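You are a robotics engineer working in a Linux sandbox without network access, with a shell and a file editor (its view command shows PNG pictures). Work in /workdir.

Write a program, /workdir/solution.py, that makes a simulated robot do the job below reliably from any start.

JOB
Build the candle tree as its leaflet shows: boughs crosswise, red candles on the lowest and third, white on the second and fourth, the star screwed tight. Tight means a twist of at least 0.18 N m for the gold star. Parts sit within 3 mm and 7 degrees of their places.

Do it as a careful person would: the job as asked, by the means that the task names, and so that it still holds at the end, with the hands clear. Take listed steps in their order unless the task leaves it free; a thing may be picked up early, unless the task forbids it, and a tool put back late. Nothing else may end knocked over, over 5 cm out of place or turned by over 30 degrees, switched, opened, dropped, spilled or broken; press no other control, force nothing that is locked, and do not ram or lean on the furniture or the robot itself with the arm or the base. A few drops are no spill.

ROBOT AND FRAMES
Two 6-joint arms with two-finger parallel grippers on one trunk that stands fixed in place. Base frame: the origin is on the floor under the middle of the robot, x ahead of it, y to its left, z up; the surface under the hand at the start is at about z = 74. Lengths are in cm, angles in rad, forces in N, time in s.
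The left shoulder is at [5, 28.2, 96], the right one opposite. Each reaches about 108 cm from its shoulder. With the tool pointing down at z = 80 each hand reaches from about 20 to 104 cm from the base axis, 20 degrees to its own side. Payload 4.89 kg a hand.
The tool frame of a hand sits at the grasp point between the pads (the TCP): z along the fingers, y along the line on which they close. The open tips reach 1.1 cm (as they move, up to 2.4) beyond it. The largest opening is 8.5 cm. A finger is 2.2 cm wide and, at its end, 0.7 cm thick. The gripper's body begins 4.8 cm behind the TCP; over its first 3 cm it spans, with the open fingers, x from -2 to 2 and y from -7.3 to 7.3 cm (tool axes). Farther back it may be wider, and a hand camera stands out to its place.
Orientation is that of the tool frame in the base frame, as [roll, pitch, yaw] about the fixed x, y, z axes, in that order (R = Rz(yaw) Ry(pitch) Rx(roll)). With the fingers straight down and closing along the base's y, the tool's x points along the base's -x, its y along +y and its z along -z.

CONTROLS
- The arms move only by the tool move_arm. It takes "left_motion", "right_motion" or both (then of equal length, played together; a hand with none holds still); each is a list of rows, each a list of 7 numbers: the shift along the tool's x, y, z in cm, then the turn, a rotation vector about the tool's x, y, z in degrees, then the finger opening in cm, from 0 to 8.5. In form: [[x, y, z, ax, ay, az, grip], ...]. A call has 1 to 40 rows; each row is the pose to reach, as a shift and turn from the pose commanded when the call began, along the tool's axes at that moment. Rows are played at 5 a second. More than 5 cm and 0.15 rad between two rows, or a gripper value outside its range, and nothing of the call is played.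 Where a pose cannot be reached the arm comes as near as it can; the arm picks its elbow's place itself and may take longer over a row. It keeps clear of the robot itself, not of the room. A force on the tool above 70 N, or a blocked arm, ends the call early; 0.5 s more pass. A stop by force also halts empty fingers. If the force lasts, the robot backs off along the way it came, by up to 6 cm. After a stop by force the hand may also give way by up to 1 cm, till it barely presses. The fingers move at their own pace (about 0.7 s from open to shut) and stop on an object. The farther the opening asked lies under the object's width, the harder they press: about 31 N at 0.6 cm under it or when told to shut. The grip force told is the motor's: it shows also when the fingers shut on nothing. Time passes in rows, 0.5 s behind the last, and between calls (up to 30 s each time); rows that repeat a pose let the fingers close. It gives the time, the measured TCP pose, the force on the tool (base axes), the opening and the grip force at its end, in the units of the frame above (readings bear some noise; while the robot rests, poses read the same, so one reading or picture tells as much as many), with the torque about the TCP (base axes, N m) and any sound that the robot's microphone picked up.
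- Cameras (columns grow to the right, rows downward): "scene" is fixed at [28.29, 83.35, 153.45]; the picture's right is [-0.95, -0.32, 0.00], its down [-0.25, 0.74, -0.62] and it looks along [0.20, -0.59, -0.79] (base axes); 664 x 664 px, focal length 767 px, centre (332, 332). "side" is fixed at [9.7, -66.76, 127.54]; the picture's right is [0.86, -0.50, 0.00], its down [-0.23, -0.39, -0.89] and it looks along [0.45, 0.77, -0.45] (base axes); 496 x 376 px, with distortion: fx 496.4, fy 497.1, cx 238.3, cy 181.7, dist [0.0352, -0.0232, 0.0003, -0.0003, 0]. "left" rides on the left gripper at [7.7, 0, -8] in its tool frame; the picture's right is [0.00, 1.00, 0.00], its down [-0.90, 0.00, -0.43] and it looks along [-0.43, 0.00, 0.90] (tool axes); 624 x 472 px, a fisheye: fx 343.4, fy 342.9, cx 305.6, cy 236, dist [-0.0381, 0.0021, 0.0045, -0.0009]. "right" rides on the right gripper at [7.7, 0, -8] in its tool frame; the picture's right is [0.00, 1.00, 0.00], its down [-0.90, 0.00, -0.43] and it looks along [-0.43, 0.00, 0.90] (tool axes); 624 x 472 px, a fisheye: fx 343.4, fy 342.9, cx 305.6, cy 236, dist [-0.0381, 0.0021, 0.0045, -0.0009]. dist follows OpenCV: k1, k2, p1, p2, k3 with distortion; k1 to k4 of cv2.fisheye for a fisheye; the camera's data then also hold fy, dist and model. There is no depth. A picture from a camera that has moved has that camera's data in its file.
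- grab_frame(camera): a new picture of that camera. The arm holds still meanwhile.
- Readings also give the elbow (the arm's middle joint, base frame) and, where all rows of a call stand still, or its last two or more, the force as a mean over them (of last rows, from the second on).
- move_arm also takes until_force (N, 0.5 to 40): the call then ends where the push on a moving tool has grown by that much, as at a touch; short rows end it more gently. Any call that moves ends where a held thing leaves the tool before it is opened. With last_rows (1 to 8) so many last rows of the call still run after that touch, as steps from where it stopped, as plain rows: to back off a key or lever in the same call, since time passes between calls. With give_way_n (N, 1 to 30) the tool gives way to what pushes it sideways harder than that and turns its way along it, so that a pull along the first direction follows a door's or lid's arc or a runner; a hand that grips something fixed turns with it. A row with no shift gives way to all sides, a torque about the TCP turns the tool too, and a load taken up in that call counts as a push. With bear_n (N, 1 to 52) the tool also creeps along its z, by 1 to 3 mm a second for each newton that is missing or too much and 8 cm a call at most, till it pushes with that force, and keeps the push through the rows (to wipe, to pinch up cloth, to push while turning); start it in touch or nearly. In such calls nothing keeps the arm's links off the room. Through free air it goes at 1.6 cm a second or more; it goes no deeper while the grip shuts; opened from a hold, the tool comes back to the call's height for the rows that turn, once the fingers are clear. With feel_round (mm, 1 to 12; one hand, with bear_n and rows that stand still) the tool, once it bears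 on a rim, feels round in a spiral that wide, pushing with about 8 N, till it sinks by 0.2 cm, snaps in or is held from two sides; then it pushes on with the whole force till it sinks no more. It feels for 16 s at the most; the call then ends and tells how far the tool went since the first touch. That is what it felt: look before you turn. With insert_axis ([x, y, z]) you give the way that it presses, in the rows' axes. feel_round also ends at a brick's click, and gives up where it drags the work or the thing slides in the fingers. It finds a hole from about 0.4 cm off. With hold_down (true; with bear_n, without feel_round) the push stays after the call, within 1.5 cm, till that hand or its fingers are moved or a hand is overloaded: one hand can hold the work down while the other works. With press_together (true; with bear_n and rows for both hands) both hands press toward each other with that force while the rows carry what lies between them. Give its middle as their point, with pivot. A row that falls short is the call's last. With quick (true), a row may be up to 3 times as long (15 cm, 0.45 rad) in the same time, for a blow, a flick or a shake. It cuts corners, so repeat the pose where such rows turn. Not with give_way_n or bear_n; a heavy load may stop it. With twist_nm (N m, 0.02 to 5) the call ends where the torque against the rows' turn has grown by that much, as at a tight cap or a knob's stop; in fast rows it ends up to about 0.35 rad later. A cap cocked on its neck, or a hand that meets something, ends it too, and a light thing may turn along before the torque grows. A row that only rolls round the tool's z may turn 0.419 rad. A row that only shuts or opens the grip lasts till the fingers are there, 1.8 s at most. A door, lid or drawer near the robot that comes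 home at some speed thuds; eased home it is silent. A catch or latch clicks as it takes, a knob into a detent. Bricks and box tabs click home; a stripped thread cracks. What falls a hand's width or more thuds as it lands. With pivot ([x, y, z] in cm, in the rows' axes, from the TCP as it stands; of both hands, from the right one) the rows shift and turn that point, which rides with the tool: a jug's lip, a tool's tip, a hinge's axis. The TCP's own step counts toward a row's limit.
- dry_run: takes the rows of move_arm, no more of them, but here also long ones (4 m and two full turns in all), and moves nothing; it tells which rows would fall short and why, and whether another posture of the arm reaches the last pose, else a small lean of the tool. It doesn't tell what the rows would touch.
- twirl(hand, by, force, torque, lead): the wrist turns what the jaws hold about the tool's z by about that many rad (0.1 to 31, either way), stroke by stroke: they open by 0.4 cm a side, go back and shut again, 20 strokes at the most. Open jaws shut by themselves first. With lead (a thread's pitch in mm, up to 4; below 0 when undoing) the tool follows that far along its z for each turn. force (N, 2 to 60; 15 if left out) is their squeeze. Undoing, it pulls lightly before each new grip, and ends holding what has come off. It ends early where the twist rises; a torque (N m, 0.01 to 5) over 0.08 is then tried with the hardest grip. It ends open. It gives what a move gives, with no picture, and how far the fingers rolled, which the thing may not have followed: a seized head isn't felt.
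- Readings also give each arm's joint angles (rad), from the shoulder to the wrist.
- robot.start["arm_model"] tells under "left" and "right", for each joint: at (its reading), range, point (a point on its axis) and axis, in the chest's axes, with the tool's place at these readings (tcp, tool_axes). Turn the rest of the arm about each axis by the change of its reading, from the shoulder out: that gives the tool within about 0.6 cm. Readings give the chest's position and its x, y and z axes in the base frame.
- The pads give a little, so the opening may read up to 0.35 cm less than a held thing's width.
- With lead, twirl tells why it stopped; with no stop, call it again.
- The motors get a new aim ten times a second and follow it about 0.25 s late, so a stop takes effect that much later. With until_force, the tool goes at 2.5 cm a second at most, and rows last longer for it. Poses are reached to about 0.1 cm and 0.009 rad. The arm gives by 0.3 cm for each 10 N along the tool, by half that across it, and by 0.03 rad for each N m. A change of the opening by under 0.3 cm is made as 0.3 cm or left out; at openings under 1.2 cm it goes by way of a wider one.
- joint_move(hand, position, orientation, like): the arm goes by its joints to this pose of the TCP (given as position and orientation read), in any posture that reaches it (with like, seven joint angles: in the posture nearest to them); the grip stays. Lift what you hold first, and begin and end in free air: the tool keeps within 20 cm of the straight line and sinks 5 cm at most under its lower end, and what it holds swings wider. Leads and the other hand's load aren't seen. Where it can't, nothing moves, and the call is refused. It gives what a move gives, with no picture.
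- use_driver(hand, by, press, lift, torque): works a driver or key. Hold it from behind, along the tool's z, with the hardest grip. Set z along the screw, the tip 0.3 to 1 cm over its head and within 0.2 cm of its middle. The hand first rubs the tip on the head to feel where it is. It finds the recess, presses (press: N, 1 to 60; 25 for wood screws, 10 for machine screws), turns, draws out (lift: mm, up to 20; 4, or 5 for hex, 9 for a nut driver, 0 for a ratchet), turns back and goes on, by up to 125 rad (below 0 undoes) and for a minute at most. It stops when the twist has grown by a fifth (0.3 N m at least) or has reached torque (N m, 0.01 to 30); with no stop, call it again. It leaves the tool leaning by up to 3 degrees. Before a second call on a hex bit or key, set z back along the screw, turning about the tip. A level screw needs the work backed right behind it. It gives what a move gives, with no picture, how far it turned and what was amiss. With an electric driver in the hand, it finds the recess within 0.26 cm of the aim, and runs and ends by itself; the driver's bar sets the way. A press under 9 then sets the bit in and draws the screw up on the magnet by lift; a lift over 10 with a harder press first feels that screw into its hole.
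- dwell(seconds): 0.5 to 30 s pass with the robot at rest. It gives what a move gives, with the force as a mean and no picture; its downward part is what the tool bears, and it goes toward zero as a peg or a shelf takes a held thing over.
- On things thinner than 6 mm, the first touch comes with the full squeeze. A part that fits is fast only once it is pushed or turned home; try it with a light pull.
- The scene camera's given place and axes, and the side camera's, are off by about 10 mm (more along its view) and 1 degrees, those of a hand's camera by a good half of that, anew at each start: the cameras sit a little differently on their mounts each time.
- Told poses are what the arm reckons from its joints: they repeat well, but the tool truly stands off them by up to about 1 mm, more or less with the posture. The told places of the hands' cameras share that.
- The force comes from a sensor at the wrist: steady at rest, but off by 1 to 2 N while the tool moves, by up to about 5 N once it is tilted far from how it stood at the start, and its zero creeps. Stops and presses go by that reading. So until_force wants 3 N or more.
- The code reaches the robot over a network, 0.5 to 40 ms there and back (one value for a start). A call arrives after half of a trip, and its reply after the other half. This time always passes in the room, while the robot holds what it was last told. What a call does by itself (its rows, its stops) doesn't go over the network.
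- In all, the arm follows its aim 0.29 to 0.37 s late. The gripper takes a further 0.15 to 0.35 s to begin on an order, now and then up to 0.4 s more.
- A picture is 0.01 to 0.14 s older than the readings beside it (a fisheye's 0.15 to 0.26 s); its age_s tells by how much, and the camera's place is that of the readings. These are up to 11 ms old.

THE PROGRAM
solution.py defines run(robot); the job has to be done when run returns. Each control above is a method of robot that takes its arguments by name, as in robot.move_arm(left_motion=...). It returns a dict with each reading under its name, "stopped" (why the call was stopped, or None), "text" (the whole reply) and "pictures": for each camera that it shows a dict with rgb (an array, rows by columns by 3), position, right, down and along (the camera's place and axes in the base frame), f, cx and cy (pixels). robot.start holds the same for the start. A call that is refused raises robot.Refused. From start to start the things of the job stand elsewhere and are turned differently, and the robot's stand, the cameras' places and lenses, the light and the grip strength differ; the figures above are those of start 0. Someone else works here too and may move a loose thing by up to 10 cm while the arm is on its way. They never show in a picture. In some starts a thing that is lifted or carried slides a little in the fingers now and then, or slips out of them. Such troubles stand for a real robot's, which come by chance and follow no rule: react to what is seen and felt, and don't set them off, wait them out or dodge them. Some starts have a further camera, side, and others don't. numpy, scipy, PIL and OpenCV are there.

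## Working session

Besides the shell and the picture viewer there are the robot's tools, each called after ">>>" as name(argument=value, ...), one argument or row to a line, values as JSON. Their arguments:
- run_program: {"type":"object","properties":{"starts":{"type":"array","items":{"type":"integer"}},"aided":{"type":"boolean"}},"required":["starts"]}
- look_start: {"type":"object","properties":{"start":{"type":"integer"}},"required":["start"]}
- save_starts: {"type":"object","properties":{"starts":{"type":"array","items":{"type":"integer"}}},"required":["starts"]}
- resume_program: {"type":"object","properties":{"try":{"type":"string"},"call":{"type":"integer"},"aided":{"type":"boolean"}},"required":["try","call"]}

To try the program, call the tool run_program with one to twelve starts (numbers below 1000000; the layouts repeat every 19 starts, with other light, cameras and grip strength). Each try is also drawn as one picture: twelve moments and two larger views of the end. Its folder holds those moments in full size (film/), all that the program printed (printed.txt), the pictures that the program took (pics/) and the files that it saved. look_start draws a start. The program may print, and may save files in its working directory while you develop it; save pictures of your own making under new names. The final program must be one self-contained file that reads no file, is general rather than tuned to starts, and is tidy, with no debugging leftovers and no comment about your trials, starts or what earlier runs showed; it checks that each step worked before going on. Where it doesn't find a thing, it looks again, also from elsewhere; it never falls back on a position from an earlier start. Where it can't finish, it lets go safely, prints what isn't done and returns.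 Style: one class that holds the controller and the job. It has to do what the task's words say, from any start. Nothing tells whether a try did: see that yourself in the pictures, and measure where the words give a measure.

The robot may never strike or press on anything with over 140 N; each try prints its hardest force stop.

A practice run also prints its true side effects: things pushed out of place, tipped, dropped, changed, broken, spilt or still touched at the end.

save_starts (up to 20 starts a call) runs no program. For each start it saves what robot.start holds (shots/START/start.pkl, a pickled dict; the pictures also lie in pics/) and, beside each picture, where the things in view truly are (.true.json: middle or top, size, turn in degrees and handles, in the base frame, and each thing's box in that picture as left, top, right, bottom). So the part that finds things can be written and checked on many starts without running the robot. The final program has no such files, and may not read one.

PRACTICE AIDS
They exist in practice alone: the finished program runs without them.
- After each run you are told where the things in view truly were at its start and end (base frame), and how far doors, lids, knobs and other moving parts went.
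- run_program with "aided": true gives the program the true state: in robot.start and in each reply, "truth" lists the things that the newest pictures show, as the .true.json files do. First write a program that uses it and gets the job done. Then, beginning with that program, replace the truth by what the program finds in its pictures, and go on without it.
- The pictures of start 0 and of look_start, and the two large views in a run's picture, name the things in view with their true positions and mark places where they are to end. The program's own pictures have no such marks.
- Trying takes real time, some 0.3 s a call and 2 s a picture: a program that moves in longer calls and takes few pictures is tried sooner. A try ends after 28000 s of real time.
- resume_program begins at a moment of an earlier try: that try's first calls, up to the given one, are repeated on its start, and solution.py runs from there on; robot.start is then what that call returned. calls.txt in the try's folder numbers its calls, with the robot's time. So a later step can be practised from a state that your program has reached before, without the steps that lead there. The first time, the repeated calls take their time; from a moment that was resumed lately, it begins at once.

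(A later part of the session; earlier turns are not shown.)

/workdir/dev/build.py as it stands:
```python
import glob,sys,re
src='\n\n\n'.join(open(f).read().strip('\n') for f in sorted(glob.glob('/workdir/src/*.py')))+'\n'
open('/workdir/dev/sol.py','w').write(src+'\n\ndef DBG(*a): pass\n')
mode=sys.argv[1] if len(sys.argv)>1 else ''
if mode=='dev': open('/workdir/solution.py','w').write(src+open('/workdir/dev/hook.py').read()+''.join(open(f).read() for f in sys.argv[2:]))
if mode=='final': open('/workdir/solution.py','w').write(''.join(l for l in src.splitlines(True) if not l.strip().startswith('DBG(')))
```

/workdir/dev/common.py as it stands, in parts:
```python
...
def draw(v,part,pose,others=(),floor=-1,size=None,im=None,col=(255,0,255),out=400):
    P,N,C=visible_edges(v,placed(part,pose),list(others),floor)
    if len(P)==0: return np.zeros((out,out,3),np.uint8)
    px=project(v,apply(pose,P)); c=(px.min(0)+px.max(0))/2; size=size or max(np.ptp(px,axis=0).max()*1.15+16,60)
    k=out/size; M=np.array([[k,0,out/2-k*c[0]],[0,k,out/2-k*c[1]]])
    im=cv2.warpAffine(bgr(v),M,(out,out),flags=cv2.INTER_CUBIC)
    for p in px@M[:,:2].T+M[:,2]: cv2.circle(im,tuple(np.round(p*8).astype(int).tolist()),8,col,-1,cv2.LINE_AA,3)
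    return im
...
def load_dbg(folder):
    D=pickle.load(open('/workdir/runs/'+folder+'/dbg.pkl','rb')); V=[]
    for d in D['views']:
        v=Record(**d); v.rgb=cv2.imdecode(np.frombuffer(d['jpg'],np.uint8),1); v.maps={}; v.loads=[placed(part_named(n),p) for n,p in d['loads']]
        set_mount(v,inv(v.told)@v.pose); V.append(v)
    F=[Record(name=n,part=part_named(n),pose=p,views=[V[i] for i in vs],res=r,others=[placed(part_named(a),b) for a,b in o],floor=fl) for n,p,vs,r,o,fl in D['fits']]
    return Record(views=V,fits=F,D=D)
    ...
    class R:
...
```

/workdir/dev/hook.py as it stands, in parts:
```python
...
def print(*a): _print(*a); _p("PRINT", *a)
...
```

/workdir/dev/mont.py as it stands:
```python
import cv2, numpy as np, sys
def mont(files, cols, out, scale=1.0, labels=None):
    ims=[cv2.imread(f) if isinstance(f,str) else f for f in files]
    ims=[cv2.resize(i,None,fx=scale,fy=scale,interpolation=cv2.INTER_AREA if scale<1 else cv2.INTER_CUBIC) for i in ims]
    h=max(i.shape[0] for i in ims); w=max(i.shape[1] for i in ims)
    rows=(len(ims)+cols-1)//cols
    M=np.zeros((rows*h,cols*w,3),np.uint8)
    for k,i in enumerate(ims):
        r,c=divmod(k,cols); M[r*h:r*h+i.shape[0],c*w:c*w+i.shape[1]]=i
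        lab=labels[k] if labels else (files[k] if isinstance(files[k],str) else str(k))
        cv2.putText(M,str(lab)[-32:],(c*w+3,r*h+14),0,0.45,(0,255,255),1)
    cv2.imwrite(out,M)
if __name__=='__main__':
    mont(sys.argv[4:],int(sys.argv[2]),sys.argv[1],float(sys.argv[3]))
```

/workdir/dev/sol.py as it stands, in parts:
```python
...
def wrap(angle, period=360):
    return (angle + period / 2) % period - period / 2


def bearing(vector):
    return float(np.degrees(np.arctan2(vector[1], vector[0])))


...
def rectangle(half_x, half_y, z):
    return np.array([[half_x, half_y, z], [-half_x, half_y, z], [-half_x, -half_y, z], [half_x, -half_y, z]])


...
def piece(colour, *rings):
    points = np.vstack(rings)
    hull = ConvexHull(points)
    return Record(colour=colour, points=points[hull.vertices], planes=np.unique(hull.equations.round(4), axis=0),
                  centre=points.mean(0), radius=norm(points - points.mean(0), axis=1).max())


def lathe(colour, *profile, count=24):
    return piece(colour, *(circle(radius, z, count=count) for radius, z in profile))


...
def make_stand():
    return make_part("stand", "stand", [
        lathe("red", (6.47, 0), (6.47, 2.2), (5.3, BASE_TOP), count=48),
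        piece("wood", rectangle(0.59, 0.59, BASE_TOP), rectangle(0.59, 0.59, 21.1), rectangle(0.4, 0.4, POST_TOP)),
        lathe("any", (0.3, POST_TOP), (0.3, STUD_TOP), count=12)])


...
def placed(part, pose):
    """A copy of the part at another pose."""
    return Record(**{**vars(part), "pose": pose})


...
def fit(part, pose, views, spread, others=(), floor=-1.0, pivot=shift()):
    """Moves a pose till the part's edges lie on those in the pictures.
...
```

>>> run_program(
  starts=[2,5,9,11],
  aided=true,
)

```text
start 2: the program ran to its end; ended at 1326 s after 780 calls; force stops 0; side effects: none; picture: runs/016_start2/film.png
truly, at the start (base frame, cm): red tree stand middle [46.0, 18.0, 85.5], turned -168.0 degrees; longest green bough middle [45.4, 46.7, 74.6], turned 9.0 degrees; red candle middle [58.4, -5.8, 77.3], turned 82.0 degrees; red candle middle [62.2, -10.9, 77.3], turned 82.0 degrees; wooden bead middle [56.9, 1.2, 75.2], turned 28.0 degrees; long green bough middle [48.0, 54.8, 74.6], turned -2.0 degrees; white candle middle [57.1, -14.7, 77.3], turned 82.0 degrees; white candle middle [61.0, -19.8, 77.3], turned 82.0 degrees; wooden bead middle [45.8, 5.5, 75.2], turned 53.0 degrees; middle green bough middle [50.6, 39.0, 74.6], turned -3.0 degrees; red candle middle [56.5, -19.2, 77.3], turned 82.0 degrees; red candle middle [62.9, -6.4, 77.3], turned 82.0 degrees; wooden bead middle [51.0, -28.8, 75.2], turned -136.0 degrees; short green bough middle [46.2, 31.8, 74.6], turned 175.0 degrees; white candle middle [57.8, -10.2, 77.3], turned 82.0 degrees; white candle middle [61.6, -15.3, 77.3], turned 82.0 degrees
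truly, at the end (base frame, cm): red tree stand middle [46.0, 17.9, 85.5], turned -168.0 degrees; longest green bough middle [46.0, 17.9, 77.8], turned -166.0 degrees; red candle middle [57.0, 20.8, 80.2], turned 2.0 degrees; red candle middle [53.3, 19.4, 87.6], turned 44.0 degrees; wooden bead middle [46.1, 18.0, 87.0], turned 145.0 degrees; long green bough middle [46.0, 18.0, 81.5], turned 104.0 degrees; white candle middle [47.2, 12.7, 91.3], turned -7.0 degrees; white candle middle [43.7, 27.1, 83.9], turned 55.0 degrees; wooden bead middle [46.0, 17.9, 79.6], turned 128.0 degrees; middle green bough middle [46.0, 17.9, 85.2], turned 11.0 degrees; red candle middle [35.0, 15.1, 80.2], turned 3.0 degrees; red candle middle [38.8, 16.5, 87.6], turned 10.0 degrees; wooden bead middle [46.0, 17.9, 94.4], turned 57.0 degrees; short green bough middle [46.0, 18.0, 88.9], turned 103.0 degrees; white candle middle [44.7, 23.3, 91.3], turned 31.0 degrees; white candle middle [48.3, 8.9, 83.9], turned 108.0 degrees
Trying again: the 14 cm bough is not where it was.
Trying again: the 10 cm bough does not go down the post.
The candle tree is built and its star is tight.

start 5: the program ran to its end; ended at 1294 s after 757 calls; force stops 0; side effects: none; picture: runs/016_start5/film.png
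truly, at the start (base frame, cm): red tree stand middle [45.3, 25.1, 85.5], turned 123.0 degrees; longest green bough middle [38.8, 49.8, 74.6], turned 1.0 degrees; red candle middle [48.9, 2.3, 77.3], turned 92.0 degrees; red candle middle [53.6, -2.1, 77.3], turned 92.0 degrees; wooden bead middle [32.8, 12.2, 75.2], turned -166.0 degrees; long green bough middle [44.6, 61.7, 74.6], turned -5.0 degrees; white candle middle [49.2, -6.7, 77.3], turned 92.0 degrees; white candle middle [53.9, -11.0, 77.3], turned 92.0 degrees; wooden bead middle [30.3, -18.5, 75.2], turned 61.0 degrees; middle green bough middle [39.9, 43.7, 74.6], turned 9.0 degrees; red candle middle [49.4, -11.2, 77.3], turned 92.0 degrees; red candle middle [53.4, 2.4, 77.3], turned 92.0 degrees; wooden bead middle [49.4, -23.4, 75.2], turned -108.0 degrees; short green bough middle [38.8, 55.1, 74.6], turned -5.0 degrees; white candle middle [49.1, -2.2, 77.3], turned 92.0 degrees; white candle middle [53.7, -6.6, 77.3], turned 92.0 degrees
truly, at the end (base frame, cm): red tree stand middle [45.3, 25.0, 85.5], turned 124.0 degrees; longest green bough middle [45.3, 25.0, 77.8], turned -53.0 degrees; red candle middle [49.8, 19.2, 87.6], turned 99.0 degrees; red candle middle [40.7, 30.9, 87.6], turned 128.0 degrees; wooden bead middle [45.2, 25.0, 83.3], turned 171.0 degrees; long green bough middle [45.3, 25.0, 81.5], turned -142.0 degrees; white candle middle [49.6, 28.3, 91.3], turned 101.0 degrees; white candle middle [37.8, 19.2, 83.9], turned 84.0 degrees; wooden bead middle [45.2, 25.0, 94.4], turned 141.0 degrees; middle green bough middle [45.3, 25.0, 85.2], turned -52.0 degrees; red candle middle [52.2, 16.0, 80.2], turned 85.0 degrees; red candle middle [38.3, 34.1, 80.2], turned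 173.0 degrees; wooden bead middle [45.3, 25.0, 90.7], turned -90.0 degrees; short green bough middle [45.2, 25.0, 88.9], turned 37.0 degrees; white candle middle [52.7, 30.9, 83.9], turned 81.0 degrees; white candle middle [40.9, 21.8, 91.3], turned 131.0 degrees
Trying again: the 14 cm bough does not go down the post.
The candle tree is built and its star is tight.

start 9: the program ran to its end; ended at 1177 s after 693 calls; force stops 0; side effects: none; picture: runs/016_start9/film.png
truly, at the start (base frame, cm): red tree stand middle [61.2, 23.1, 85.5], turned 152.0 degrees; longest green bough middle [55.6, 44.9, 74.6], turned 2.0 degrees; red candle middle [59.4, -3.1, 77.3], turned 63.0 degrees; red candle middle [61.3, -9.2, 77.3], turned 63.0 degrees; wooden bead middle [44.3, 2.0, 75.2], turned -176.0 degrees; long green bough middle [63.0, 56.1, 74.6], turned 3.0 degrees; white candle middle [55.3, -11.1, 77.3], turned 63.0 degrees; white candle middle [57.2, -17.2, 77.3], turned 63.0 degrees; wooden bead middle [48.5, 12.5, 75.2], turned -58.0 degrees; middle green bough middle [49.0, 37.0, 74.6], turned -11.0 degrees; red candle middle [53.2, -15.1, 77.3], turned 63.0 degrees; red candle middle [63.4, -5.1, 77.3], turned 63.0 degrees; wooden bead middle [51.5, -27.0, 75.2], turned -158.0 degrees; short green bough middle [57.1, 50.7, 74.6], turned -1.0 degrees; white candle middle [57.3, -7.1, 77.3], turned 63.0 degrees; white candle middle [59.3, -13.2, 77.3], turned 63.0 degrees
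truly, at the end (base frame, cm): red tree stand middle [61.2, 23.1, 85.5], turned 151.0 degrees; longest green bough middle [61.2, 23.1, 77.8], turned 61.0 degrees; red candle middle [66.8, 33.1, 80.2], turned 17.0 degrees; red candle middle [57.5, 16.7, 87.6], turned 48.0 degrees; wooden bead middle [61.2, 23.1, 90.7], turned -118.0 degrees; long green bough middle [61.2, 23.1, 81.5], turned -30.0 degrees; white candle middle [69.4, 18.5, 83.9], turned 80.0 degrees; white candle middle [65.8, 20.3, 91.3], turned 63.0 degrees; wooden bead middle [61.2, 23.1, 79.6], turned -55.0 degrees; middle green bough middle [61.2, 23.1, 85.2], turned 60.0 degrees; red candle middle [55.6, 13.2, 80.2], turned 15.0 degrees; red candle middle [64.9, 29.6, 87.6], turned 79.0 degrees; wooden bead middle [61.1, 23.2, 94.4], turned -39.0 degrees; short green bough middle [61.2, 23.1, 88.9], turned -31.0 degrees; white candle middle [53.0, 27.8, 83.9], turned 62.0 degrees; white candle middle [56.5, 25.9, 91.3], turned 46.0 degrees
Trying again: the 26 cm bough is not where it was.
The candle tree is built and its star is tight.

start 11: the program ran to its end; ended at 794 s after 497 calls; force stops 0; side effects: tr base is still touched; picture: runs/016_start11/film.png
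truly, at the start (base frame, cm): red tree stand middle [63.8, 12.4, 85.5], turned 167.0 degrees; longest green bough middle [60.9, 49.9, 74.6], turned 2.0 degrees; red candle middle [63.2, 0.8, 77.3], turned 90.0 degrees; red candle middle [67.7, -3.7, 77.3], turned 90.0 degrees; wooden bead middle [51.4, 25.3, 75.2], turned 94.0 degrees; long green bough middle [57.6, 61.0, 74.6], turned -1.0 degrees; white candle middle [63.2, -8.2, 77.3], turned 90.0 degrees; white candle middle [67.7, -12.7, 77.3], turned 90.0 degrees; wooden bead middle [51.9, -3.2, 75.2], turned 141.0 degrees; middle green bough middle [54.9, 44.2, 74.6], turned -2.0 degrees; red candle middle [63.2, -12.7, 77.3], turned 90.0 degrees; red candle middle [67.7, 0.8, 77.3], turned 90.0 degrees; wooden bead middle [40.9, 9.5, 75.2], turned 104.0 degrees; short green bough middle [50.5, 55.8, 74.6], turned 1.0 degrees; white candle middle [63.2, -3.7, 77.3], turned 90.0 degrees; white candle middle [67.7, -8.2, 77.3], turned 90.0 degrees
truly, at the end (base frame, cm): red tree stand middle [41.8, 62.0, 107.2], turned 1.0 degrees; longest green bough middle [38.9, 61.9, 100.0], turned 178.0 degrees; red candle middle [63.2, 0.8, 77.3], turned 90.0 degrees; red candle middle [67.7, -3.7, 77.3], turned 90.0 degrees; wooden bead middle [51.4, 25.3, 75.2], turned 94.0 degrees; long green bough middle [59.3, 58.5, 74.6], turned 10.0 degrees; white candle middle [63.2, -8.2, 77.3], turned 90.0 degrees; white candle middle [67.7, -12.7, 77.3], turned 90.0 degrees; wooden bead middle [51.9, -3.2, 75.2], turned 141.0 degrees; middle green bough middle [54.9, 44.2, 74.6], turned -2.0 degrees; red candle middle [63.2, -12.7, 77.3], turned 90.0 degrees; red candle middle [67.7, 0.8, 77.3], turned 90.0 degrees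; wooden bead middle [40.9, 9.5, 75.2], turned 104.0 degrees; short green bough middle [54.3, 53.4, 74.6], turned 10.0 degrees; white candle middle [63.2, -3.7, 77.3], turned 90.0 degrees; white candle middle [67.7, -8.2, 77.3], turned 90.0 degrees
Trying again: the 26 cm bough does not go down the post.
Trying again: no 26 cm bough was found.
Trying again: the left hand was stopped on its way.
Trying again: the left hand was stopped on its way.
Trying again: the left hand was stopped on its way.
Trying again: the 26 cm bough is not where it was.
The job is not done: the left hand was stopped on its way. Not on the tree: 26 cm bough, 22 cm bough, 18 cm bough, 14 cm bough, 10 cm bough, star, red candle, white candle, red candle, white candle, red candle, white candle, red candle, white candle, bead, bead, bead, bead, bead
```

```bash
cd /workdir && python dev/rep.py 016; grep -v "^    fit\|cand\|^     " runs/016_start11/log.txt | sed -n '/^post/,$p' | head -60 | cut -c1-190
```

```text
== 016_start11 0  twist 0 []
   tree=0.76 treeerr=0.23 loc.bough=0.72 newest=0.72 held=0.93 push=3.3 sits=0.08
   #0 plan 26 cm bough 32 ('left', 51.62; #0 snag 4.76; #0 snag 4.72; #0 snag 4.69; #0 snag 5.22; #0 snag 4.45; #0 seated False 1.25 [-; #0 !the 26 cm bough does not go down the post.; #0 plan 26 cm bough 60 ('right', 51.32; #0 snag 4.39; #0 seated True 1.02 [1.; #0 sits 26 cm bough [ 0.06 0.01 0.64 0.66 -4.74 -1.58] 0.99 1.00; #0 sits 26 cm bough [ 0.08 -0.03 0.64 4.64 -5.06 -1.43] 0.94 0.95; #0 snag 4.32; #0 seated True 1.01 [ 0; #0 sits 26 cm bough [-0.01 0. 0.59 -0.38 -4.87 -1.7 ] 0.98 1.00; #0 sits 26 cm bough [ 0.09 0. 0.28 -0.15 -2.78 -0.45] 0.08 0.13; #0 stock ['26 cm bough'] cpu 63; #0 stock ['26 cm bough', '14 cm bough', '10 cm bough'] cpu 85; #0 stock ['26 cm bough', '14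 cm bough', '10 cm bough', 'bead'] cpu 107; #0 !no 26 cm bough was found.; #0 stock ['26 cm bough', '18 cm bough', '14 cm bough'] cpu 117; #0 stock ['26 cm bough', '18 cm bough', '14 cm bough', '10 cm bough'] cpu 136; #0 HEARD heard: thud; #0 !the left hand was stopped on its way.; #0 plan 26 cm bough 16 ('left', 51.18; #0 !the left hand was stopped on its way.; #0 plan 26 cm bough 16 ('left', 51.14; #0 !the left hand was stopped on its way.; #0 plan 26 cm bough 16 ('left', 51.08
== 016_start2 19  t 1143 cpu 84 twist 12 [0.22, 0.24, 0.27]
   tree=0.72 treeerr=0.14 loc.bough=0.46 newest=0.11 held=0.68 push=3.5 sits=0.0 loc.bead=0.71 loc.red=0.87 bough=0.59 loc.white=0.67 loc.star=0.63 pass=0.5
   #0 plan 26 cm bough 24 ('left', 3.32; #4 aside 14 cm bough [47. 46. 0.6] -0.06; #4 !the 14 cm bough is not where it was.; #10 sits red candle [ 0. 0. 0. -0. -0. -0.] 0.00 0.00; #12 dry x12; #12 plan 14 cm bough 16 Non; #12 aside 14 cm bough [44. 46. 0.6] 0.70; #15 rise 0.55; #16 snag 21.08; #16 snag 21.00; #16 snag 21.05; #16 snag 21.07; #16 snag 21.10; #16 seated False 3.10 [-; #16 !the 10 cm bough does not go down the post.; #16 snag 21.29; #16 snag 21.26; #16 snag 21.29; #18 plan star 0 Non; #18 slid [-0.04, -0.06, 0.03, -0.06, 4.12, 0.03]; star 22.17; #19 PRINT The candle tree is built and its star is tight.
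== 016_start5 19  t 1107 cpu 77 twist 11 [-0.19, 0.23, 0.28]
   tree=0.75 treeerr=0.17 loc.bough=0.89 newest=0.67 held=0.71 push=3.6 sits=0.0 loc.bead=0.7 loc.red=0.91 bough=0.76 loc.white=0.65 loc.star=0.88 pass=0.75
   #0 plan 26 cm bough 4 ('left', 3.86; #0 dry x31; #0 aside 10 cm bough [59. 49. 0.6] 0.22; #0 plan 26 cm bough 4 ('left', 3.86; #7 slid [0.13, -0.0, -0.19, -0.0, -2.08, -0.0]; #9 seated True -0.17 [ ; #11 sits red candle [ 0. -0. 0. 0. 0. 0.] 0.00 0.00; #12 snag 20.12; #12 snag 19.84; #12 snag 19.80 x2; #12 snag 19.82; #12 seated False 5.52 [ ; #12 !the 14 cm bough does not go down the post.; #17 slid [0.08, 0.02, -0.02, -0.0, -2.7, 0.0]; #18 plan star 0 Non; star 22.12; #19 PRINT The candle tree is built and its star is tight.
== 016_start9 19  t 994 cpu 81 twist 11 [0.22, 0.24, 0.27]
   tree=0.71 treeerr=0.13 loc.bough=0.44 newest=0.11 held=0.77 push=3.8 sits=0.0 loc.bead=0.67 loc.red=0.9 bough=0.71 loc.white=0.59 loc.star=0.84 pass=0.8
   #0 !the 26 cm bough is not where it was.; #8 seated True -0.19 [0; #10 sits red candle [-0. -0. 0. 0. 0. -0.] 0.00 0.00; #18 plan star 0 Non; star 22.2; #19 PRINT The candle tree is built and its star is tight.
post [63.91 12.44] -11.87 (array([0.11, 0.04, 0.05]), 1.1)
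plan 26 cm bough 32 ('left', 51.62, [array([ 56.58,  49.77,   2.9 ,   0.4 , -21.  ,   2.15]), array([ 59.6 ,  13.34,   6.1 ,  -2.17, -20.92, -11.73])])
    mv l t143 [62.58 50.   12.9 ] e [ 0.06 -0.03  0.08  0.08 -0.03 -0.03] F [0.6, 0.7, -0.2] w 4.64 
    look 26
locate 26 cm bough 0.97 1.00 0.97
    mv l t145 [56.57 49.84 12.9 ] e [ 0.05 -0.04  0.01  0.01 -0.2  -0.21] F [0.4, 0.3, -0.1] w 4.64 
    mv l t148 [56.57 49.84  6.9 ] e [ 0.05 -0.08  0.08  0.01  0.03 -0.21] F [0.6, -0.3, -0.3] w 4.64 
    look 27
locate 26 cm bough 0.93 0.91 0.93
    mv l t152 [56.61 49.83  2.9 ] e [ 0.02 -0.05  0.04  0.04  0.03 -0.13] F [0.0, 0.1, -0.4] w 4.64 
    mv l t154 [56.61 49.83  2.9 ] e [ 0.03 -0.06  0.02  0.16  0.03 -0.13] F [0.3, 0.2, -0.4] w 3.00 
closed 26 cm bough (array([0.1 , 0.09, 0.  ]), 2.0, 0) [ 0.3  0.2 -0.4] 38.70
    mv l t156 [56.61 49.83  6.2 ] e [-0.   -0.06  0.    0.04  0.03 -0.13] F [-0.5, -0.7, -0.4] w 3.00 
    mv l t162 [58.55  8.45 28.47] e [-0.08  0.02 -0.05  0.11  0.2  -0.24] F [-0.7, 0.7, -0.5] w 3.00 
    look 28
held [ 0.02  0.1   0.04 -0.01  0.08 -0.14] 0.94 true (array([0.06, 0.06, 0.1 ]), -12.0, 0)
  tree [ 0.01 -0.01] 0.84 true [0.11 0.02]
    mv l t165 [59.54 13.23 26.72] e [-0.01  0.01  0.01 -0.11 -0.01 -0.06] F [0.5, -0.1, 0.4] w 3.00 
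    mv l t169 [59.54 13.23 23.22] e [-0.06  0.   -0.04 -0.11 -0.12 -0.06] F [-0.1, -0.2, -0.7] w 3.00 
thread True 20.47 [-0.6 -0.1 -1.1] [0. 0.]
    mv l t171 [59.54 13.23 21.92] e [-0.05  0.02  0.01 -0.11 -0.01 -0.06] F [0.2, 0.6, -0.5] w 3.00 
thread True 19.11 [-0.3  0.7 -0.9] [0. 0.]
    mv l t174 [59.54 13.23 16.82] e [-0.05  0.01 -0.04 -0.11 -0.12 -0.06] F [-1.3, 0.4, 0.1] w 3.00 
thread True 14.07 [-1.8  0.5 -0.3] [0. 0.]
    mv l t177 [59.49 13.25 10.82] e [-0.05 -0.   -0.04 -0.11 -0.12 -0.06] F [-0.2, 0.5, -0.1] w 3.00 
thread True 8.07 [-0.7  0.6 -0.5] [-0.05  0.01]
    mv l t179 [59.49 13.25  6.62] e [-0.38  0.   -0.83 -0.14 -0.64  0.15] F [0.2, 0.1, -1.3] w 3.00 stopped in row 9 (left hand): the force 
thread False 4.76 [-0.3  0.2 -1.7] [-0.05  0.01]
    mv l t181 [59.49 13.25  8.18] e [-0.07  0.02  0.02  0.23  0.51 -0.12] F [3.9, 0.6, -2.5] w 3.00 
    mv l t182 [59.49 13.25  6.62] e [-0.37  0.02 -0.82  0.21 -0.24 -0.01] F [0.7, 0.0, 1.0] w 3.00 stopped in row 7 (left hand): the force 
thread False 4.72 [0.2 0.1 0.6] [-0.05  0.01]
    mv l t184 [59.49 13.25  8.14] e [-0.04 -0.    0.1  -0.03  0.57 -0.01] F [3.8, 0.3, -1.6] w 3.00 
    mv l t186 [59.49 13.25  6.62] e [-0.34 -0.01 -0.8  -0.2  -0.24 -0.01] F [0.7, 0.8, 0.1] w 3.00 stopped in row 6 (left hand): the force 
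thread False 4.69 [ 0.2  0.9 -0.3] [-0.05  0.01]
    mv l t187 [59.49 13.25  8.11] e [-0.01 -0.02  0.08 -0.13 -0.12 -0.12] F [4.5, 0.0, -2.3] w 3.00 
    mv l t188 [59.49 13.25  6.62] e [-0.51  0.01 -1.28 -0.14 -0.52  0.15] F [1.2, -0.3, 0.5] w 3.00 stopped in row 4 (left hand): the force 
thread False 5.22 [ 0.7 -0.2  0.1] [-0.05  0.01]
    mv l t190 [59.49 13.25  8.64] e [-0.    0.02  0.04  0.12  0.16  0.05] F [-0.2, 0.1, -0.6] w 3.00 
    mv l t192 [59.49 13.25  6.62] e [-0.23  0.01 -0.58  0.04 -0.41  0.15] F [0.0, 1.3, -0.1] w 3.00 stopped in row 9 (left hand): the force 
thread False 4.45 [-0.5  1.4 -0.5] [-0.05  0.01]
seated False 1.25 [-0.5  1.4 -0.5]
    mv l t201 [59.47 13.29 26.94] e [-0.14  0.01  0.06  0.03  0.29  0.15] F [-0.5, 0.4, -0.6] w 3.00 
    mv l t202 [59.47 13.29 28.42] e [-0.06 -0.04  0.01  0.03  0.28  0.15] F [0.5, 0.6, -0.2] w 3.00 
    mv l t207 [44.49 -7.34  6.84] e [-0.06 -0.09 -0.11  0.22 -0.08 -0.44] F [-0.2, -0.7, -0.5] w 3.00 
    mv l t210 [44.44 -7.35  3.44] e [-0.07 -0.03 -0.05  0.17  0.06 -0.23] F [-0.7, 0.6, 0.4] w 3.00 
    mv l t211 [44.44 -7.35  2.64] e [-0.31 -0.01 -0.69  0.17  0.11 -0.23] F [0.2, 0.7, 1.2] w 3.00 stopped in row 5 (left hand): the force 
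    mv l t213 [44.45 -7.37  3.33] e [-0.03 -0.01 -0.05  0.13  0.08 -0.17] F [-0.4, 0.5, 0.9] w 4.20 
    mv l t214 [44.45 -7.37  7.33] e [-0.   -0.05 -0.02  0.13  0.08 -0.17] F [-0.7, 0.4, 0.3] w 4.20 
PRINT Trying again: the 26 cm bough does not go down the post.
    mv l t218 [73.11 12.42 28.1 ] e [-0.1  -0.03  0.01  0.02  0.23  0.32] F [-0.3, -1.1, -1.2] w 4.20 
    look 29
    mv l t221 [70.86 13.72 28.1 ] e [-0.03 -0.06 -0.01  0.03  0.23 -0.21] F [-0.4, -0.3, -0.1] w 4.20 
    look 30
    mv l t223 [70.86 11.13 28.1 ] e [-0.04 -0.06 -0.02  0.03  0.23 -0.21] F [-0.5, -0.4, -0.8] w 4.20 
    look 31
  tree [-0.08  0.04] 0.92 true [0.03 0.06]
post [63.83 12.46] -11.17 (array([0.03, 0.06, 0.05]), 0.8)
    mv l t229 [44. 62. 38.] e [-0.01 -0.01 -0.06 -0.09  0.   -0.09] F [-0.4, -1.2, -0.8] w 4.20 
plan 26 cm bough 60 ('right', 51.32, [array([ 44.57,  -7.37,   3.47, -10.61, -18.93, -55.86]), array([ 59.51,  13.32,   6.1 ,  -2.05, -20.93, -11.04])])
    mv r t234 [ 47.89 -12.37  13.47] e [0.05 0.06 0.03 0.2  0.04 0.25] F [0.0, -1.4, 0.3] w 4.64 
```

View /workdir/runs/016_start11/film.png

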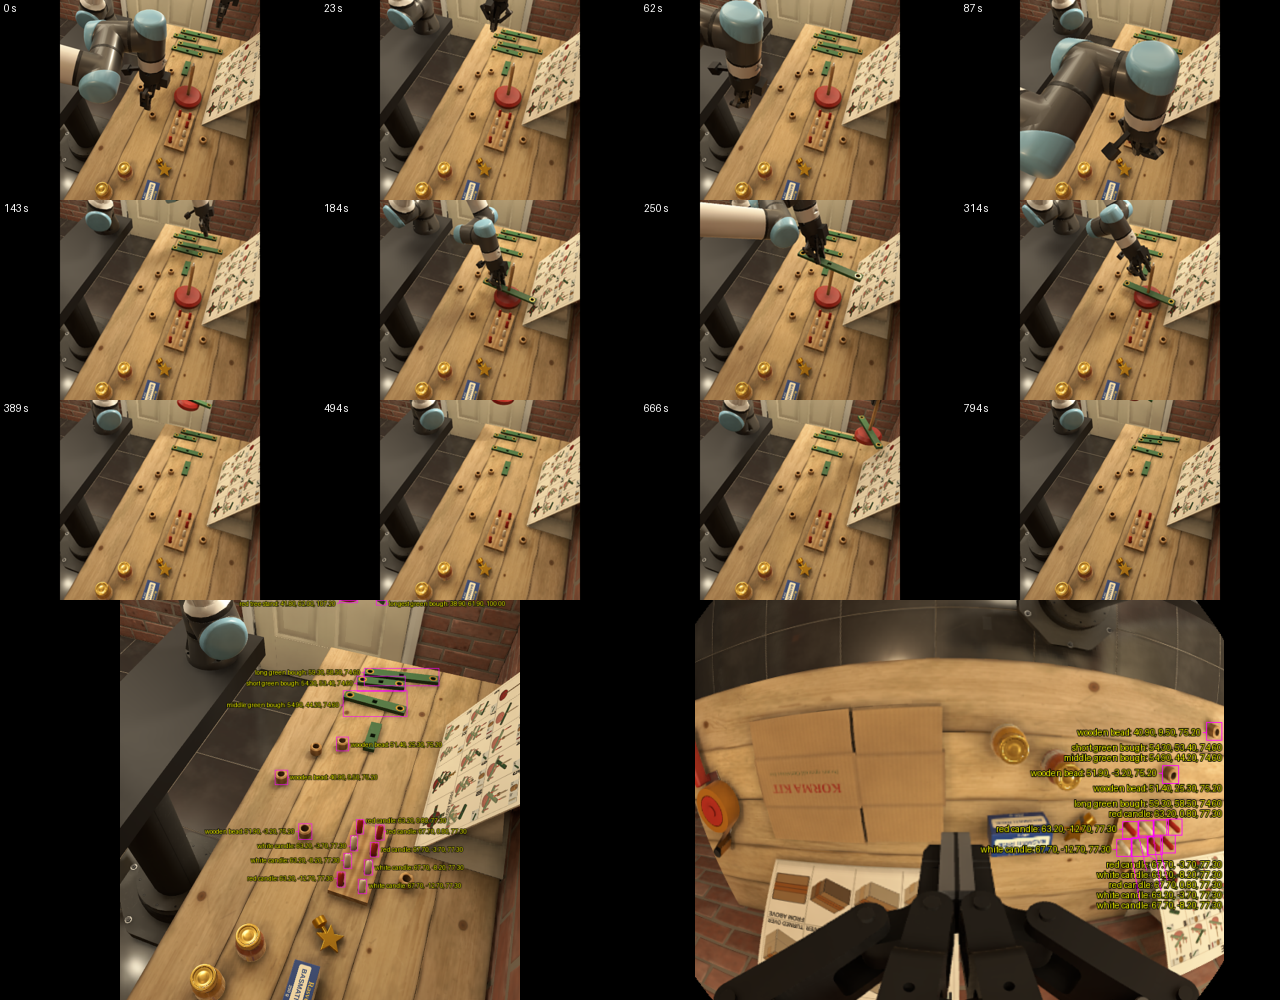

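```bash
cd /workdir && grep -A2 "sits 26 cm bough \[-0.01" runs/016_start11/log.txt | cut -c1-150; grep -h "^dry" runs/016_start2/log.txt runs/016_start5/log.txt | cut -c1-170 | sed 's/[0-9.]\+ cm/N cm/g' | sort | uniq -c | sort -rn | head -8; grep -h "^unreach" runs/016_start2/log.txt | head -3;  grep -h "^unreach" runs/016_start5/log.txt | sed -n '1p;10p;20p;30p'; echo; grep "^plan 14\|^plan 10" runs/016_start5/log.txt runs/016_start2/log.txt | cut -c1-230; grep -A1 "^stroke" runs/016_start5/log.txt | tail -10 | cut -c1-150
```

```text
sits 26 cm bough [-0.01  0.    0.59 -0.38 -4.87 -1.7 ] 0.98 1.00
    mv l t360 [66.35 12.41 33.01] e [-0.2  -0.05 -0.07  0.02  0.14  0.03] F [0.0, -0.5, -12.9] w 1.20 
    look 47
     11 dry right hand would fall short: row 5, 6, 7, 8, 9, 10 (row 5: the arm would meet the other arm; short by N cm and 0.0 rad; no clear posture reaches the last pose from
     10 dry right hand would fall short: row 5, 6, 7, 8, 9 (row 5: the arm would meet the other arm; short by N cm and 0.0 rad; no clear posture reaches the last pose from her
      6 dry right hand would fall short: row 5, 6, 9, 10, 11 (row 5: the arm would meet the other arm; short by N cm and 0.0 rad; no clear posture reaches the last pose from h
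      4 dry right hand would fall short: row 5, 6, 10, 11, 12 (row 5: the arm would meet the other arm; short by N cm and 0.0 rad; no clear posture reaches the last pose from 
      4 dry right hand would fall short: row 3, 4, 5, 6 (row 3: the arm would meet the other arm; short by N cm and 0.052 rad; another posture of the arm reaches the last pose)
      4 dry right hand would fall short: row 3, 4, 5 (row 3: the arm would meet the other arm; short by N cm and 0.017 rad; another posture of the arm reaches the last pose)
      2 dry right hand would fall short: row 3, 4, 5, 6 (row 3: the arm would meet the other arm; short by N cm and 0.087 rad; another posture of the arm reaches the last pose)
      2 dry right hand would fall short: row 2, 3, 4 (row 2: the arm would meet the other arm; short by N cm and 0.0 rad; another posture of the arm reaches the last pose)
unreachable right [array([33.32, 36.47,  2.9 ]), array([47.09, 13.73, 17.2 ])]
unreachable right [array([35.11, 36.27,  2.9 ]), array([46.65, 15.48, 17.2 ])]
unreachable right [array([36.2 , 36.15,  2.9 ]), array([46.38, 16.54, 17.2 ])]
unreachable right [array([39.68, 37.5 ,  2.9 ]), array([20.4 , 36.94,  2.9 ])]
unreachable right [array([37.88, 37.46,  2.9 ]), array([19.96, 33.82,  2.9 ])]
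unreachable right [array([40.78, 37.53,  2.9 ]), array([21.5 , 39.96,  2.9 ])]
unreachable right [array([40.78, 37.53,  2.9 ]), array([23.04, 38.5 ,  2.9 ])]

runs/016_start5/log.txt:plan 14 cm bough 16 ('left', 0.71, [array([ 43.14,  54.64,   2.9 ,  31.92,  -1.37, 172.22]), array([ 41.76,  22.45,  17.2 ,   6.77, -20.26,  36.52])])
runs/016_start5/log.txt:plan 14 cm bough 36 ('right', 0.88, [array([ 30.53,   9.03,   3.57, -14.04, -28.03, -51.6 ]), array([ 43.16,  23.46,  17.2 ,   9.86, -28.9 ,  36.79])])
runs/016_start5/log.txt:plan 10 cm bough 32 ('left', 0.41, [array([ 56.4 ,  48.98,   2.87,   0.32, -30.  ,   0.85]), array([ 46.83,  23.  ,  20.9 ,  33.27, -16.35, 124.16])])
runs/016_start2/log.txt:plan 14 cm bough 16 None
runs/016_start2/log.txt:plan 14 cm bough 16 ('left', 0.92, [array([ 48.38,  45.57,   2.9 ,  31.85,  -1.87, 170.95]), array([ 47.09,  13.73,  17.2 ,  19.09, -14.83, 103.02])])
runs/016_start2/log.txt:plan 10 cm bough 16 ('left', 0.14, [array([  60.76,   29.16,    2.9 ,   -0.  ,    0.  , -153.1 ]), array([46.01, 18.  , 20.9 ,  0.  ,  0.  , 14.33])])
runs/016_start2/log.txt:plan 10 cm bough 20 ('left', 0.53, [array([ 53.65,  37.99,   2.78,  -5.98, -29.62, -22.  ]), array([ 43.62,  17.03,  20.9 ,   5.87, -29.61,  21.89])])
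    mv l t1231 [45.24 25.04 27.62] e [-0.02  0.01  0.07  0.21  0.    0.1 ] F [0.1, 0.0, -0.2] w 8.04 
--
stroke 8 [45.24 25.04 27.49] 90.30 [-2.   0.2  7.8] 0.16 None
    mv l t1247 [45.24 25.05 27.62] e [-0.03  0.02  0.13 -0.09 -0.11 -0.3 ] F [-0.2, 0.4, 0.7] w 8.08 
--
stroke 9 [45.22 25.06 27.56] -112.01 [0.9 0.  1.1] -0.27 stopped in row 5 (left hand): the torque grew by the amount asked; the commanded pose is now 
    mv l t1257 [45.21 25.05 27.6 ] e [-0.01 -0.    0.05  0.15 -0.   -0.86] F [0.2, 0.0, 0.3] w 8.08 
--
stroke 10 [45.23 25.05 27.56] -114.19 [0.2 0.3 1.1] -0.31 stopped in row 3 (left hand): the torque grew by the amount asked; the commanded pose is now
    mv l t1264 [45.22 25.04 27.6 ] e [-0.    0.01  0.05  0.07 -0.   -0.8 ] F [0.0, 0.1, 0.2] w 8.00 
```

```bash
cd /workdir && grep -v "^    fit\|cand\|^     \|look" runs/016_start5/log.txt | sed -n '/^closed 14/,$p' | head -14 | cut -c1-150; echo; grep -v "^    fit\|cand\|^     \|look" runs/016_start2/log.txt | sed -n '/^closed 10/,$p' | head -16 | cut -c1-150;  grep "^post" runs/016_start*/log.txt
```

```text
closed 14 cm bough (array([-0.07, -0.04,  0.  ]), -5.0, 0) [1.  0.3 0.9] 22.40
    mv l t736 [43.11 54.67  6.2 ] e [ 0.02 -0.04 -0.   -0.1  -0.03 -0.02] F [1.0, 0.2, -0.3] w 3.00 
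    mv l t744 [44.78 18.46 28.52] e [-0.02 -0.01 -0.02  0.11  0.2  -0.26] F [0.1, 0.9, -1.6] w 3.00 
held [-0.01  0.04  0.01  0.   -0.44  0.08] 0.96 true (array([0.06, 0.05, 0.03]), -143.0, 0)
  tree [-0.02  0.  ] 0.87 true [-0.04 -0.  ]
    mv l t747 [41.8  22.45 26.84] e [-0.01  0.07  0.01  0.15 -0.24  0.15] F [-0.4, 0.6, -0.6] w 3.00 
    mv l t750 [41.8  22.45 23.34] e [-0.08  0.01 -0.02  0.19 -0.41  0.26] F [2.7, 2.5, 0.0] w 3.00 
thread True 20.48 [3.1 1.9 0.6] [0. 0.]
    mv l t752 [41.88 22.5  22.04] e [-0.26  0.1  -0.96  0.19 -0.36  0.42] F [-0.5, 0.5, -2.4] w 3.00 stopped in row 5 (left hand): the force 
thread False 20.12 [-0.1 -0.1 -1.8] [0.09 0.05]
    mv l t753 [41.88 22.5  23.66] e [-0.04 -0.1  -0.14 -0.21 -0.07 -0.01] F [-0.5, 1.2, -1.2] w 3.00 
    mv l t755 [41.88 22.5  22.04] e [-0.25 -0.05 -0.69 -0.21 -0.07 -0.01] F [-0.2, 0.2, 0.2] w 3.00 stopped in row 7 (left hand): the force 
thread False 19.84 [ 0.2 -0.4  0.8] [0.09 0.05]
    mv l t756 [41.88 22.5  23.38] e [-0.07 -0.05 -0.03 -0.19  0.05  0.05] F [-0.2, 0.3, -1.7] w 3.00 

closed 10 cm bough None [0.2 0.3 0.7] 43.90
    mv l t930 [60.76 29.02  6.2 ] e [ 0.01  0.03  0.02 -0.03  0.17 -0.21] F [0.8, 0.5, 0.6] w 3.01 
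    mv l t938 [47.22 13.15 28.45] e [-0.04 -0.1   0.09  0.03 -0.11  0.03] F [0.4, 0.7, -0.3] w 3.01 
held [-0.12  0.11 -0.15  0.01  0.37 -0.05] 0.68 true None
  tree [0.   0.04] 0.84 true [0.01 0.04]
    mv l t940 [46.1  17.95 26.9 ] e [-0.03  0.03  0.04  0.01  0.14  0.2 ] F [0.2, 0.5, 1.0] w 3.01 
    mv l t944 [46.1  17.95 23.4 ] e [ 0.07 -0.01 -0.68 -0.11  0.08 -0.2 ] F [-0.5, 0.1, 0.7] w 3.01 stopped in row 14 (left hand): the force
thread False 21.08 [-0.7 -0.4 -0.3] [0. 0.]
    mv l t945 [46.1  17.95 24.68] e [-0.02 -0.   -0.05  0.02  0.08 -0.31] F [-0.1, 0.6, 0.1] w 3.01 
    mv l t947 [46.1  17.95 23.4 ] e [ 0.08  0.01 -0.6  -0.05  0.26 -0.31] F [-3.3, -1.2, -0.4] w 3.01 stopped in row 6 (left hand): the force 
thread False 21.00 [-3.5 -1.7 -1.4] [0. 0.]
    mv l t948 [46.02 17.92 24.6 ] e [-0.09  0.02 -0.07 -0.1  -0.2   0.19] F [1.1, 0.5, 0.3] w 3.01 
    mv l t950 [46.02 17.92 23.4 ] e [ 0.04  0.06 -0.65 -0.1  -0.2   0.3 ] F [0.7, 0.4, 0.8] w 3.01 stopped in row 5 (left hand): the force 
thread False 21.05 [ 0.5 -0.1 -0.2] [-0.09 -0.04]
    mv l t951 [46.   17.9  24.65] e [-0.08 -0.02 -0.03 -0.11 -0.15 -0.01] F [0.3, 0.3, 0.0] w 3.01 
    mv l t953 [46.  17.9 23.4] e [-0.01  0.02 -0.67 -0.22 -0.15 -0.13] F [0.9, 1.3, 0.1] w 3.01 stopped in row 6 (left hand): the force 
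runs/016_start11/log.txt:post [63.91 12.44] -11.87 (array([0.11, 0.04, 0.05]), 1.1)
runs/016_start11/log.txt:post [63.83 12.46] -11.17 (array([0.03, 0.06, 0.05]), 0.8)
runs/016_start2/log.txt:post [46.04 18.06] 14.33 (array([0.04, 0.06, 0.05]), 2.3)
runs/016_start2/log.txt:post [46.02 18.02] 22.41 (array([0.02, 0.02, 0.05]), 10.4)
runs/016_start5/log.txt:post [45.25 25.1 ] 36.94 (array([-0.05, -0.  ,  0.05]), 3.9)
runs/016_start5/log.txt:post [45.22 25.05] 37.67 (array([-0.08, -0.05,  0.05]), 3.7)
runs/016_start9/log.txt:post [61.18 23.13] 60.60 (array([-0.02,  0.03,  0.05]), -1.4)
```

```bash
cd /workdir/dev && grep -B1 "^held \[-0.12  0.11" ../runs/016_start2/log.txt; grep -B9 "^post" ../runs/016_start5/log.txt | head -10; cat > q.py <<'E'
from common import *
import re
ims=[]
D=load_dbg('016_start2'); L=open('../runs/016_start2/log.txt').read().splitlines()
i=[int(L[k-1].split()[1]) for k,l in enumerate(L) if l.startswith('held [-0.12  0.11')][0]
F=D.fits[i]; ims+= [draw(F.views[-1],F.part,p,F.others,out=450) for p in (F.pose,F.res.pose)]
D=load_dbg('016_start5'); F=max([F for F in D.fits if F.name=='stand' and len(F.views)==3][:6],key=lambda F:F.res.score)
top=placed(F.part,None); top.pieces=top.pieces[1:]
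ims+=[draw(v,top,F.res.pose,out=450,size=70) for v in F.views]
ims+=[draw(F.views[0],F.part,F.res.pose,out=450)]
mont(ims,3,'/tmp/a.png')
E
python q.py
```

```text
    fit 201 10 cm bough [126] [-0.12  0.11 -0.15  0.01  0.37 -0.05] 0.68 0.51
held [-0.12  0.11 -0.15  0.01  0.37 -0.05] 0.68 true None
    look 25
    fit 0 stand [25] [-0.01  0.04  0.   -0.    0.    0.  ] 0.92 0.00
  tree [-0.03  0.03] 0.92 true [-0.05 -0.  ]
    fit 1 stand [23, 24, 25] [-0.   -0.02 -0.01 -0.08  0.16  2.42] 0.96 0.00
    fit 2 stand [23, 24, 25] [ 0.   -0.02 -0.01 -0.1   0.14 13.04] 0.96 0.00
    fit 3 stand [23, 24, 25] [-0.01 -0.02 -0.   -0.06  0.17 -8.34] 0.97 0.00
    fit 4 stand [23, 24, 25] [ 0.01 -0.02 -0.01 -0.12  0.11 23.33] 0.93 0.00
    fit 5 stand [23, 24, 25] [ -0.01  -0.02  -0.    -0.04   0.18 -22.97] 0.96 0.00
    fit 6 stand [23, 24, 25] [-0.02 -0.01 -0.01 -0.04  0.29 -3.19] 0.85 0.00
post [45.25 25.1 ] 36.94 (array([-0.05, -0.  ,  0.05]), 3.9)
```

View /tmp/a.png

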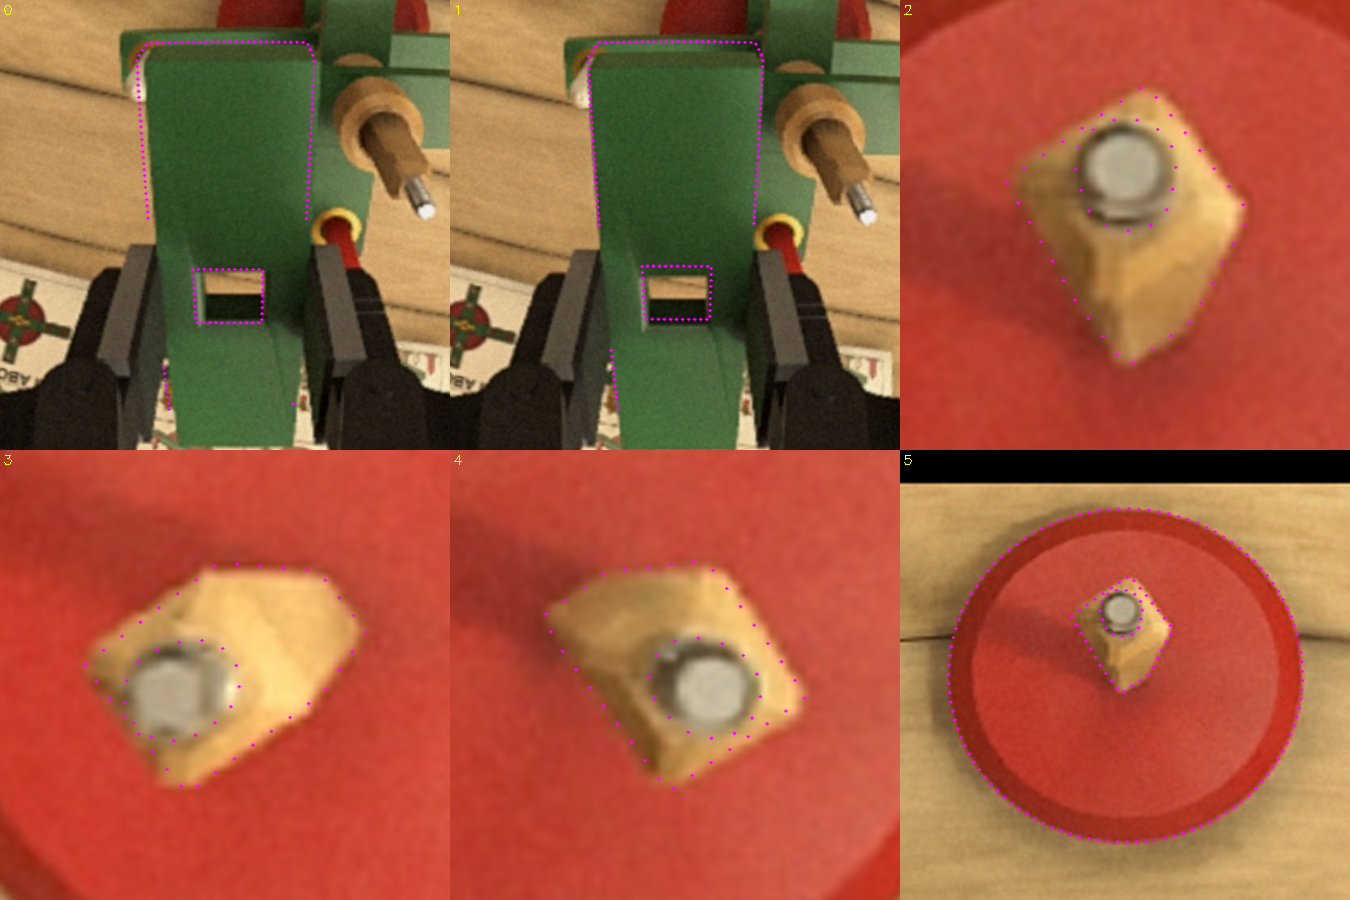

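```bash
cd /workdir/dev && cat > q.py <<'E'
from common import *
import glob
for d in sorted(glob.glob('../runs/01[1256]*')):
    D=load_dbg(d.split('/')[-1]); FF=[F for F in D.fits if F.name=='stand' and len(F.views)==3 and F.views[0].number>=23][:6]
    if not FF: continue
    F=max(FF,key=lambda F:F.res.score); T=[t for v in D.views[:27] for t in v.truth or [] if 'stand' in t['name']][-1]['yaw']
    e=lambda p: round(wrap(bearing(p[:,0])-T,90),1)
    out=[e(F.res.pose)]
    st=make_stand(); st2=placed(st,None); st2.pieces=st.pieces[:2]
    def octo(h,c,z): return np.vstack([rectangle(h,h-c,z),rectangle(h-c,h,z)])
    st3=placed(st,None); st3.pieces=[st.pieces[0],piece('wood',octo(0.6,0.08,3.2),octo(0.6,0.08,21.1),octo(0.4,0.05,21.6)),st.pieces[2]]
    for m in (st,st3):
        p=F.res.pose; o=[]
        for k in range(3): p=fit(m,p,F.views,(0.3,0.3,0.1,0.3,0.3,40)).pose; o.append(e(p))
        out.append(o)
    print(d[8:],T,out)
E
python q.py
```

```text
011_start0 103.0 [0.6, [1.6, 1.9, 2.0], [1.4, 1.5, 1.4]]
012_start1 96.0 [5.1, [3.6, 3.6, 3.5], [2.5, 2.2, 2.1]]
012_start2 -168.0 [-1.0, [0.2, 0.4, 0.4], [0.5, 0.6, 0.6]]
012_start3 138.0 [1.9, [1.6, 1.6, 1.5], [1.1, 1.0, 1.0]]
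012_start4 -95.0 [-2.4, [-0.5, -0.4, -0.5], [0.4, 0.5, 0.5]]
015_start1 96.0 [3.4, [1.8, 1.5, 1.4], [1.5, 1.0, 0.9]]
015_start2 -168.0 [1.6, [1.5, 1.6, 1.6], [1.3, 1.2, 1.2]]
015_start3 138.0 [1.6, [1.0, 0.8, 0.9], [1.2, 1.2, 1.0]]
015_start4 -95.0 [-0.3, [-0.4, -0.5, -0.5], [-0.5, -0.5, -0.6]]
016_start11 167.0 [1.1, [1.0, 0.9, 0.9], [0.7, 0.6, 0.6]]
016_start2 -168.0 [2.3, [2.4, 2.4, 2.4], [1.6, 1.6, 1.6]]
016_start5 123.0 [3.9, [1.3, 0.3, 0.1], [0.7, 0.2, 0.2]]
016_start9 152.0 [-1.4, [-1.1, -1.1, -1.2], [-0.8, -0.7, -0.7]]
```

```bash
cd /workdir/dev && cat > q.py <<'E'
from common import *
import glob
C=[]
for d in sorted(glob.glob('../runs/01[1256]*')):
    D=load_dbg(d.split('/')[-1]); FF=[F for F in D.fits if F.name=='stand' and len(F.views)==3 and F.views[0].number>=23][:6]
    if not FF: continue
    F=max(FF,key=lambda F:F.res.score); T=[t for v in D.views[:27] for t in v.truth or [] if 'stand' in t['name']][-1]['yaw']; C.append((F,T))
st=make_stand()
def octo(h,c,z): return np.vstack([rectangle(h,h-c,z),rectangle(h-c,h,z)])
for h,c,r,tilt in ((0.6,0.08,0.3,0.3),(0.6,0.08,0.3,1.5),(0.6,0.12,0.3,1.5),(0.6,0.16,0.3,1.5),(0.6,0.08,0.26,1.5),(0.6,0.12,0.26,1.5),(0.58,0.1,0.26,1.5),(0.62,0.12,0.26,1.5)):
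    m=placed(st,None); m.pieces=[st.pieces[0],piece('wood',octo(h,c,3.2),octo(h,c,21.1),octo(0.4,c*.66,21.6)),lathe('any',(r,21.6),(r,23.1),count=12)]
    E=[];S=[]
    for F,T in C:
        p=F.res.pose
        for k in range(2): R=fit(m,p,F.views,(0.3,0.3,0.1,tilt,tilt,40)); p=R.pose
        E.append(wrap(bearing(p[:,0])-T,90)); S.append(R.score)
    print(h,c,r,tilt,np.round(E,1),np.mean(S).round(3))
E
python q.py
```

```text
0.6 0.08 0.3 0.3 [ 1.5  2.2  0.6  1.   0.5  1.   1.2  1.2 -0.5  0.6  1.6  0.2 -0.7] 0.975
0.6 0.08 0.3 1.5 [ 1.5  2.2  0.6  1.   0.5  1.   1.2  1.1 -0.6  0.6  1.7  0.2 -0.7] 0.975
0.6 0.12 0.3 1.5 [ 1.4  2.2  0.3  1.4 -0.1  1.3  1.4  1.1 -0.   1.1  2.5  0.3 -0.5] 0.975
0.6 0.16 0.3 1.5 [ 1.3  2.9  0.3  0.5  1.   1.4  1.8  1.3  0.7  1.2  1.9  1.  -1. ] 0.97
0.6 0.08 0.26 1.5 [ 1.1  2.1  0.6  1.4  0.   1.1  1.3  1.5 -0.4  0.6  2.4  0.  -0.3] 0.976
0.6 0.12 0.26 1.5 [ 1.1  2.4  0.6  1.5 -0.1  1.1  1.9  1.3  0.2  0.8  2.3  0.3 -0.2] 0.973
0.58 0.1 0.26 1.5 [ 2.1  3.3  0.5  0.8 -0.3  3.5  1.8  1.7 -0.4  0.3  2.7  0.9 -0.4] 0.952
0.62 0.12 0.26 1.5 [ 1.6  1.8  0.3  0.4  0.2  0.8  0.2  0.8 -0.1  0.6  0.9  0.5 -0.1] 0.978
```

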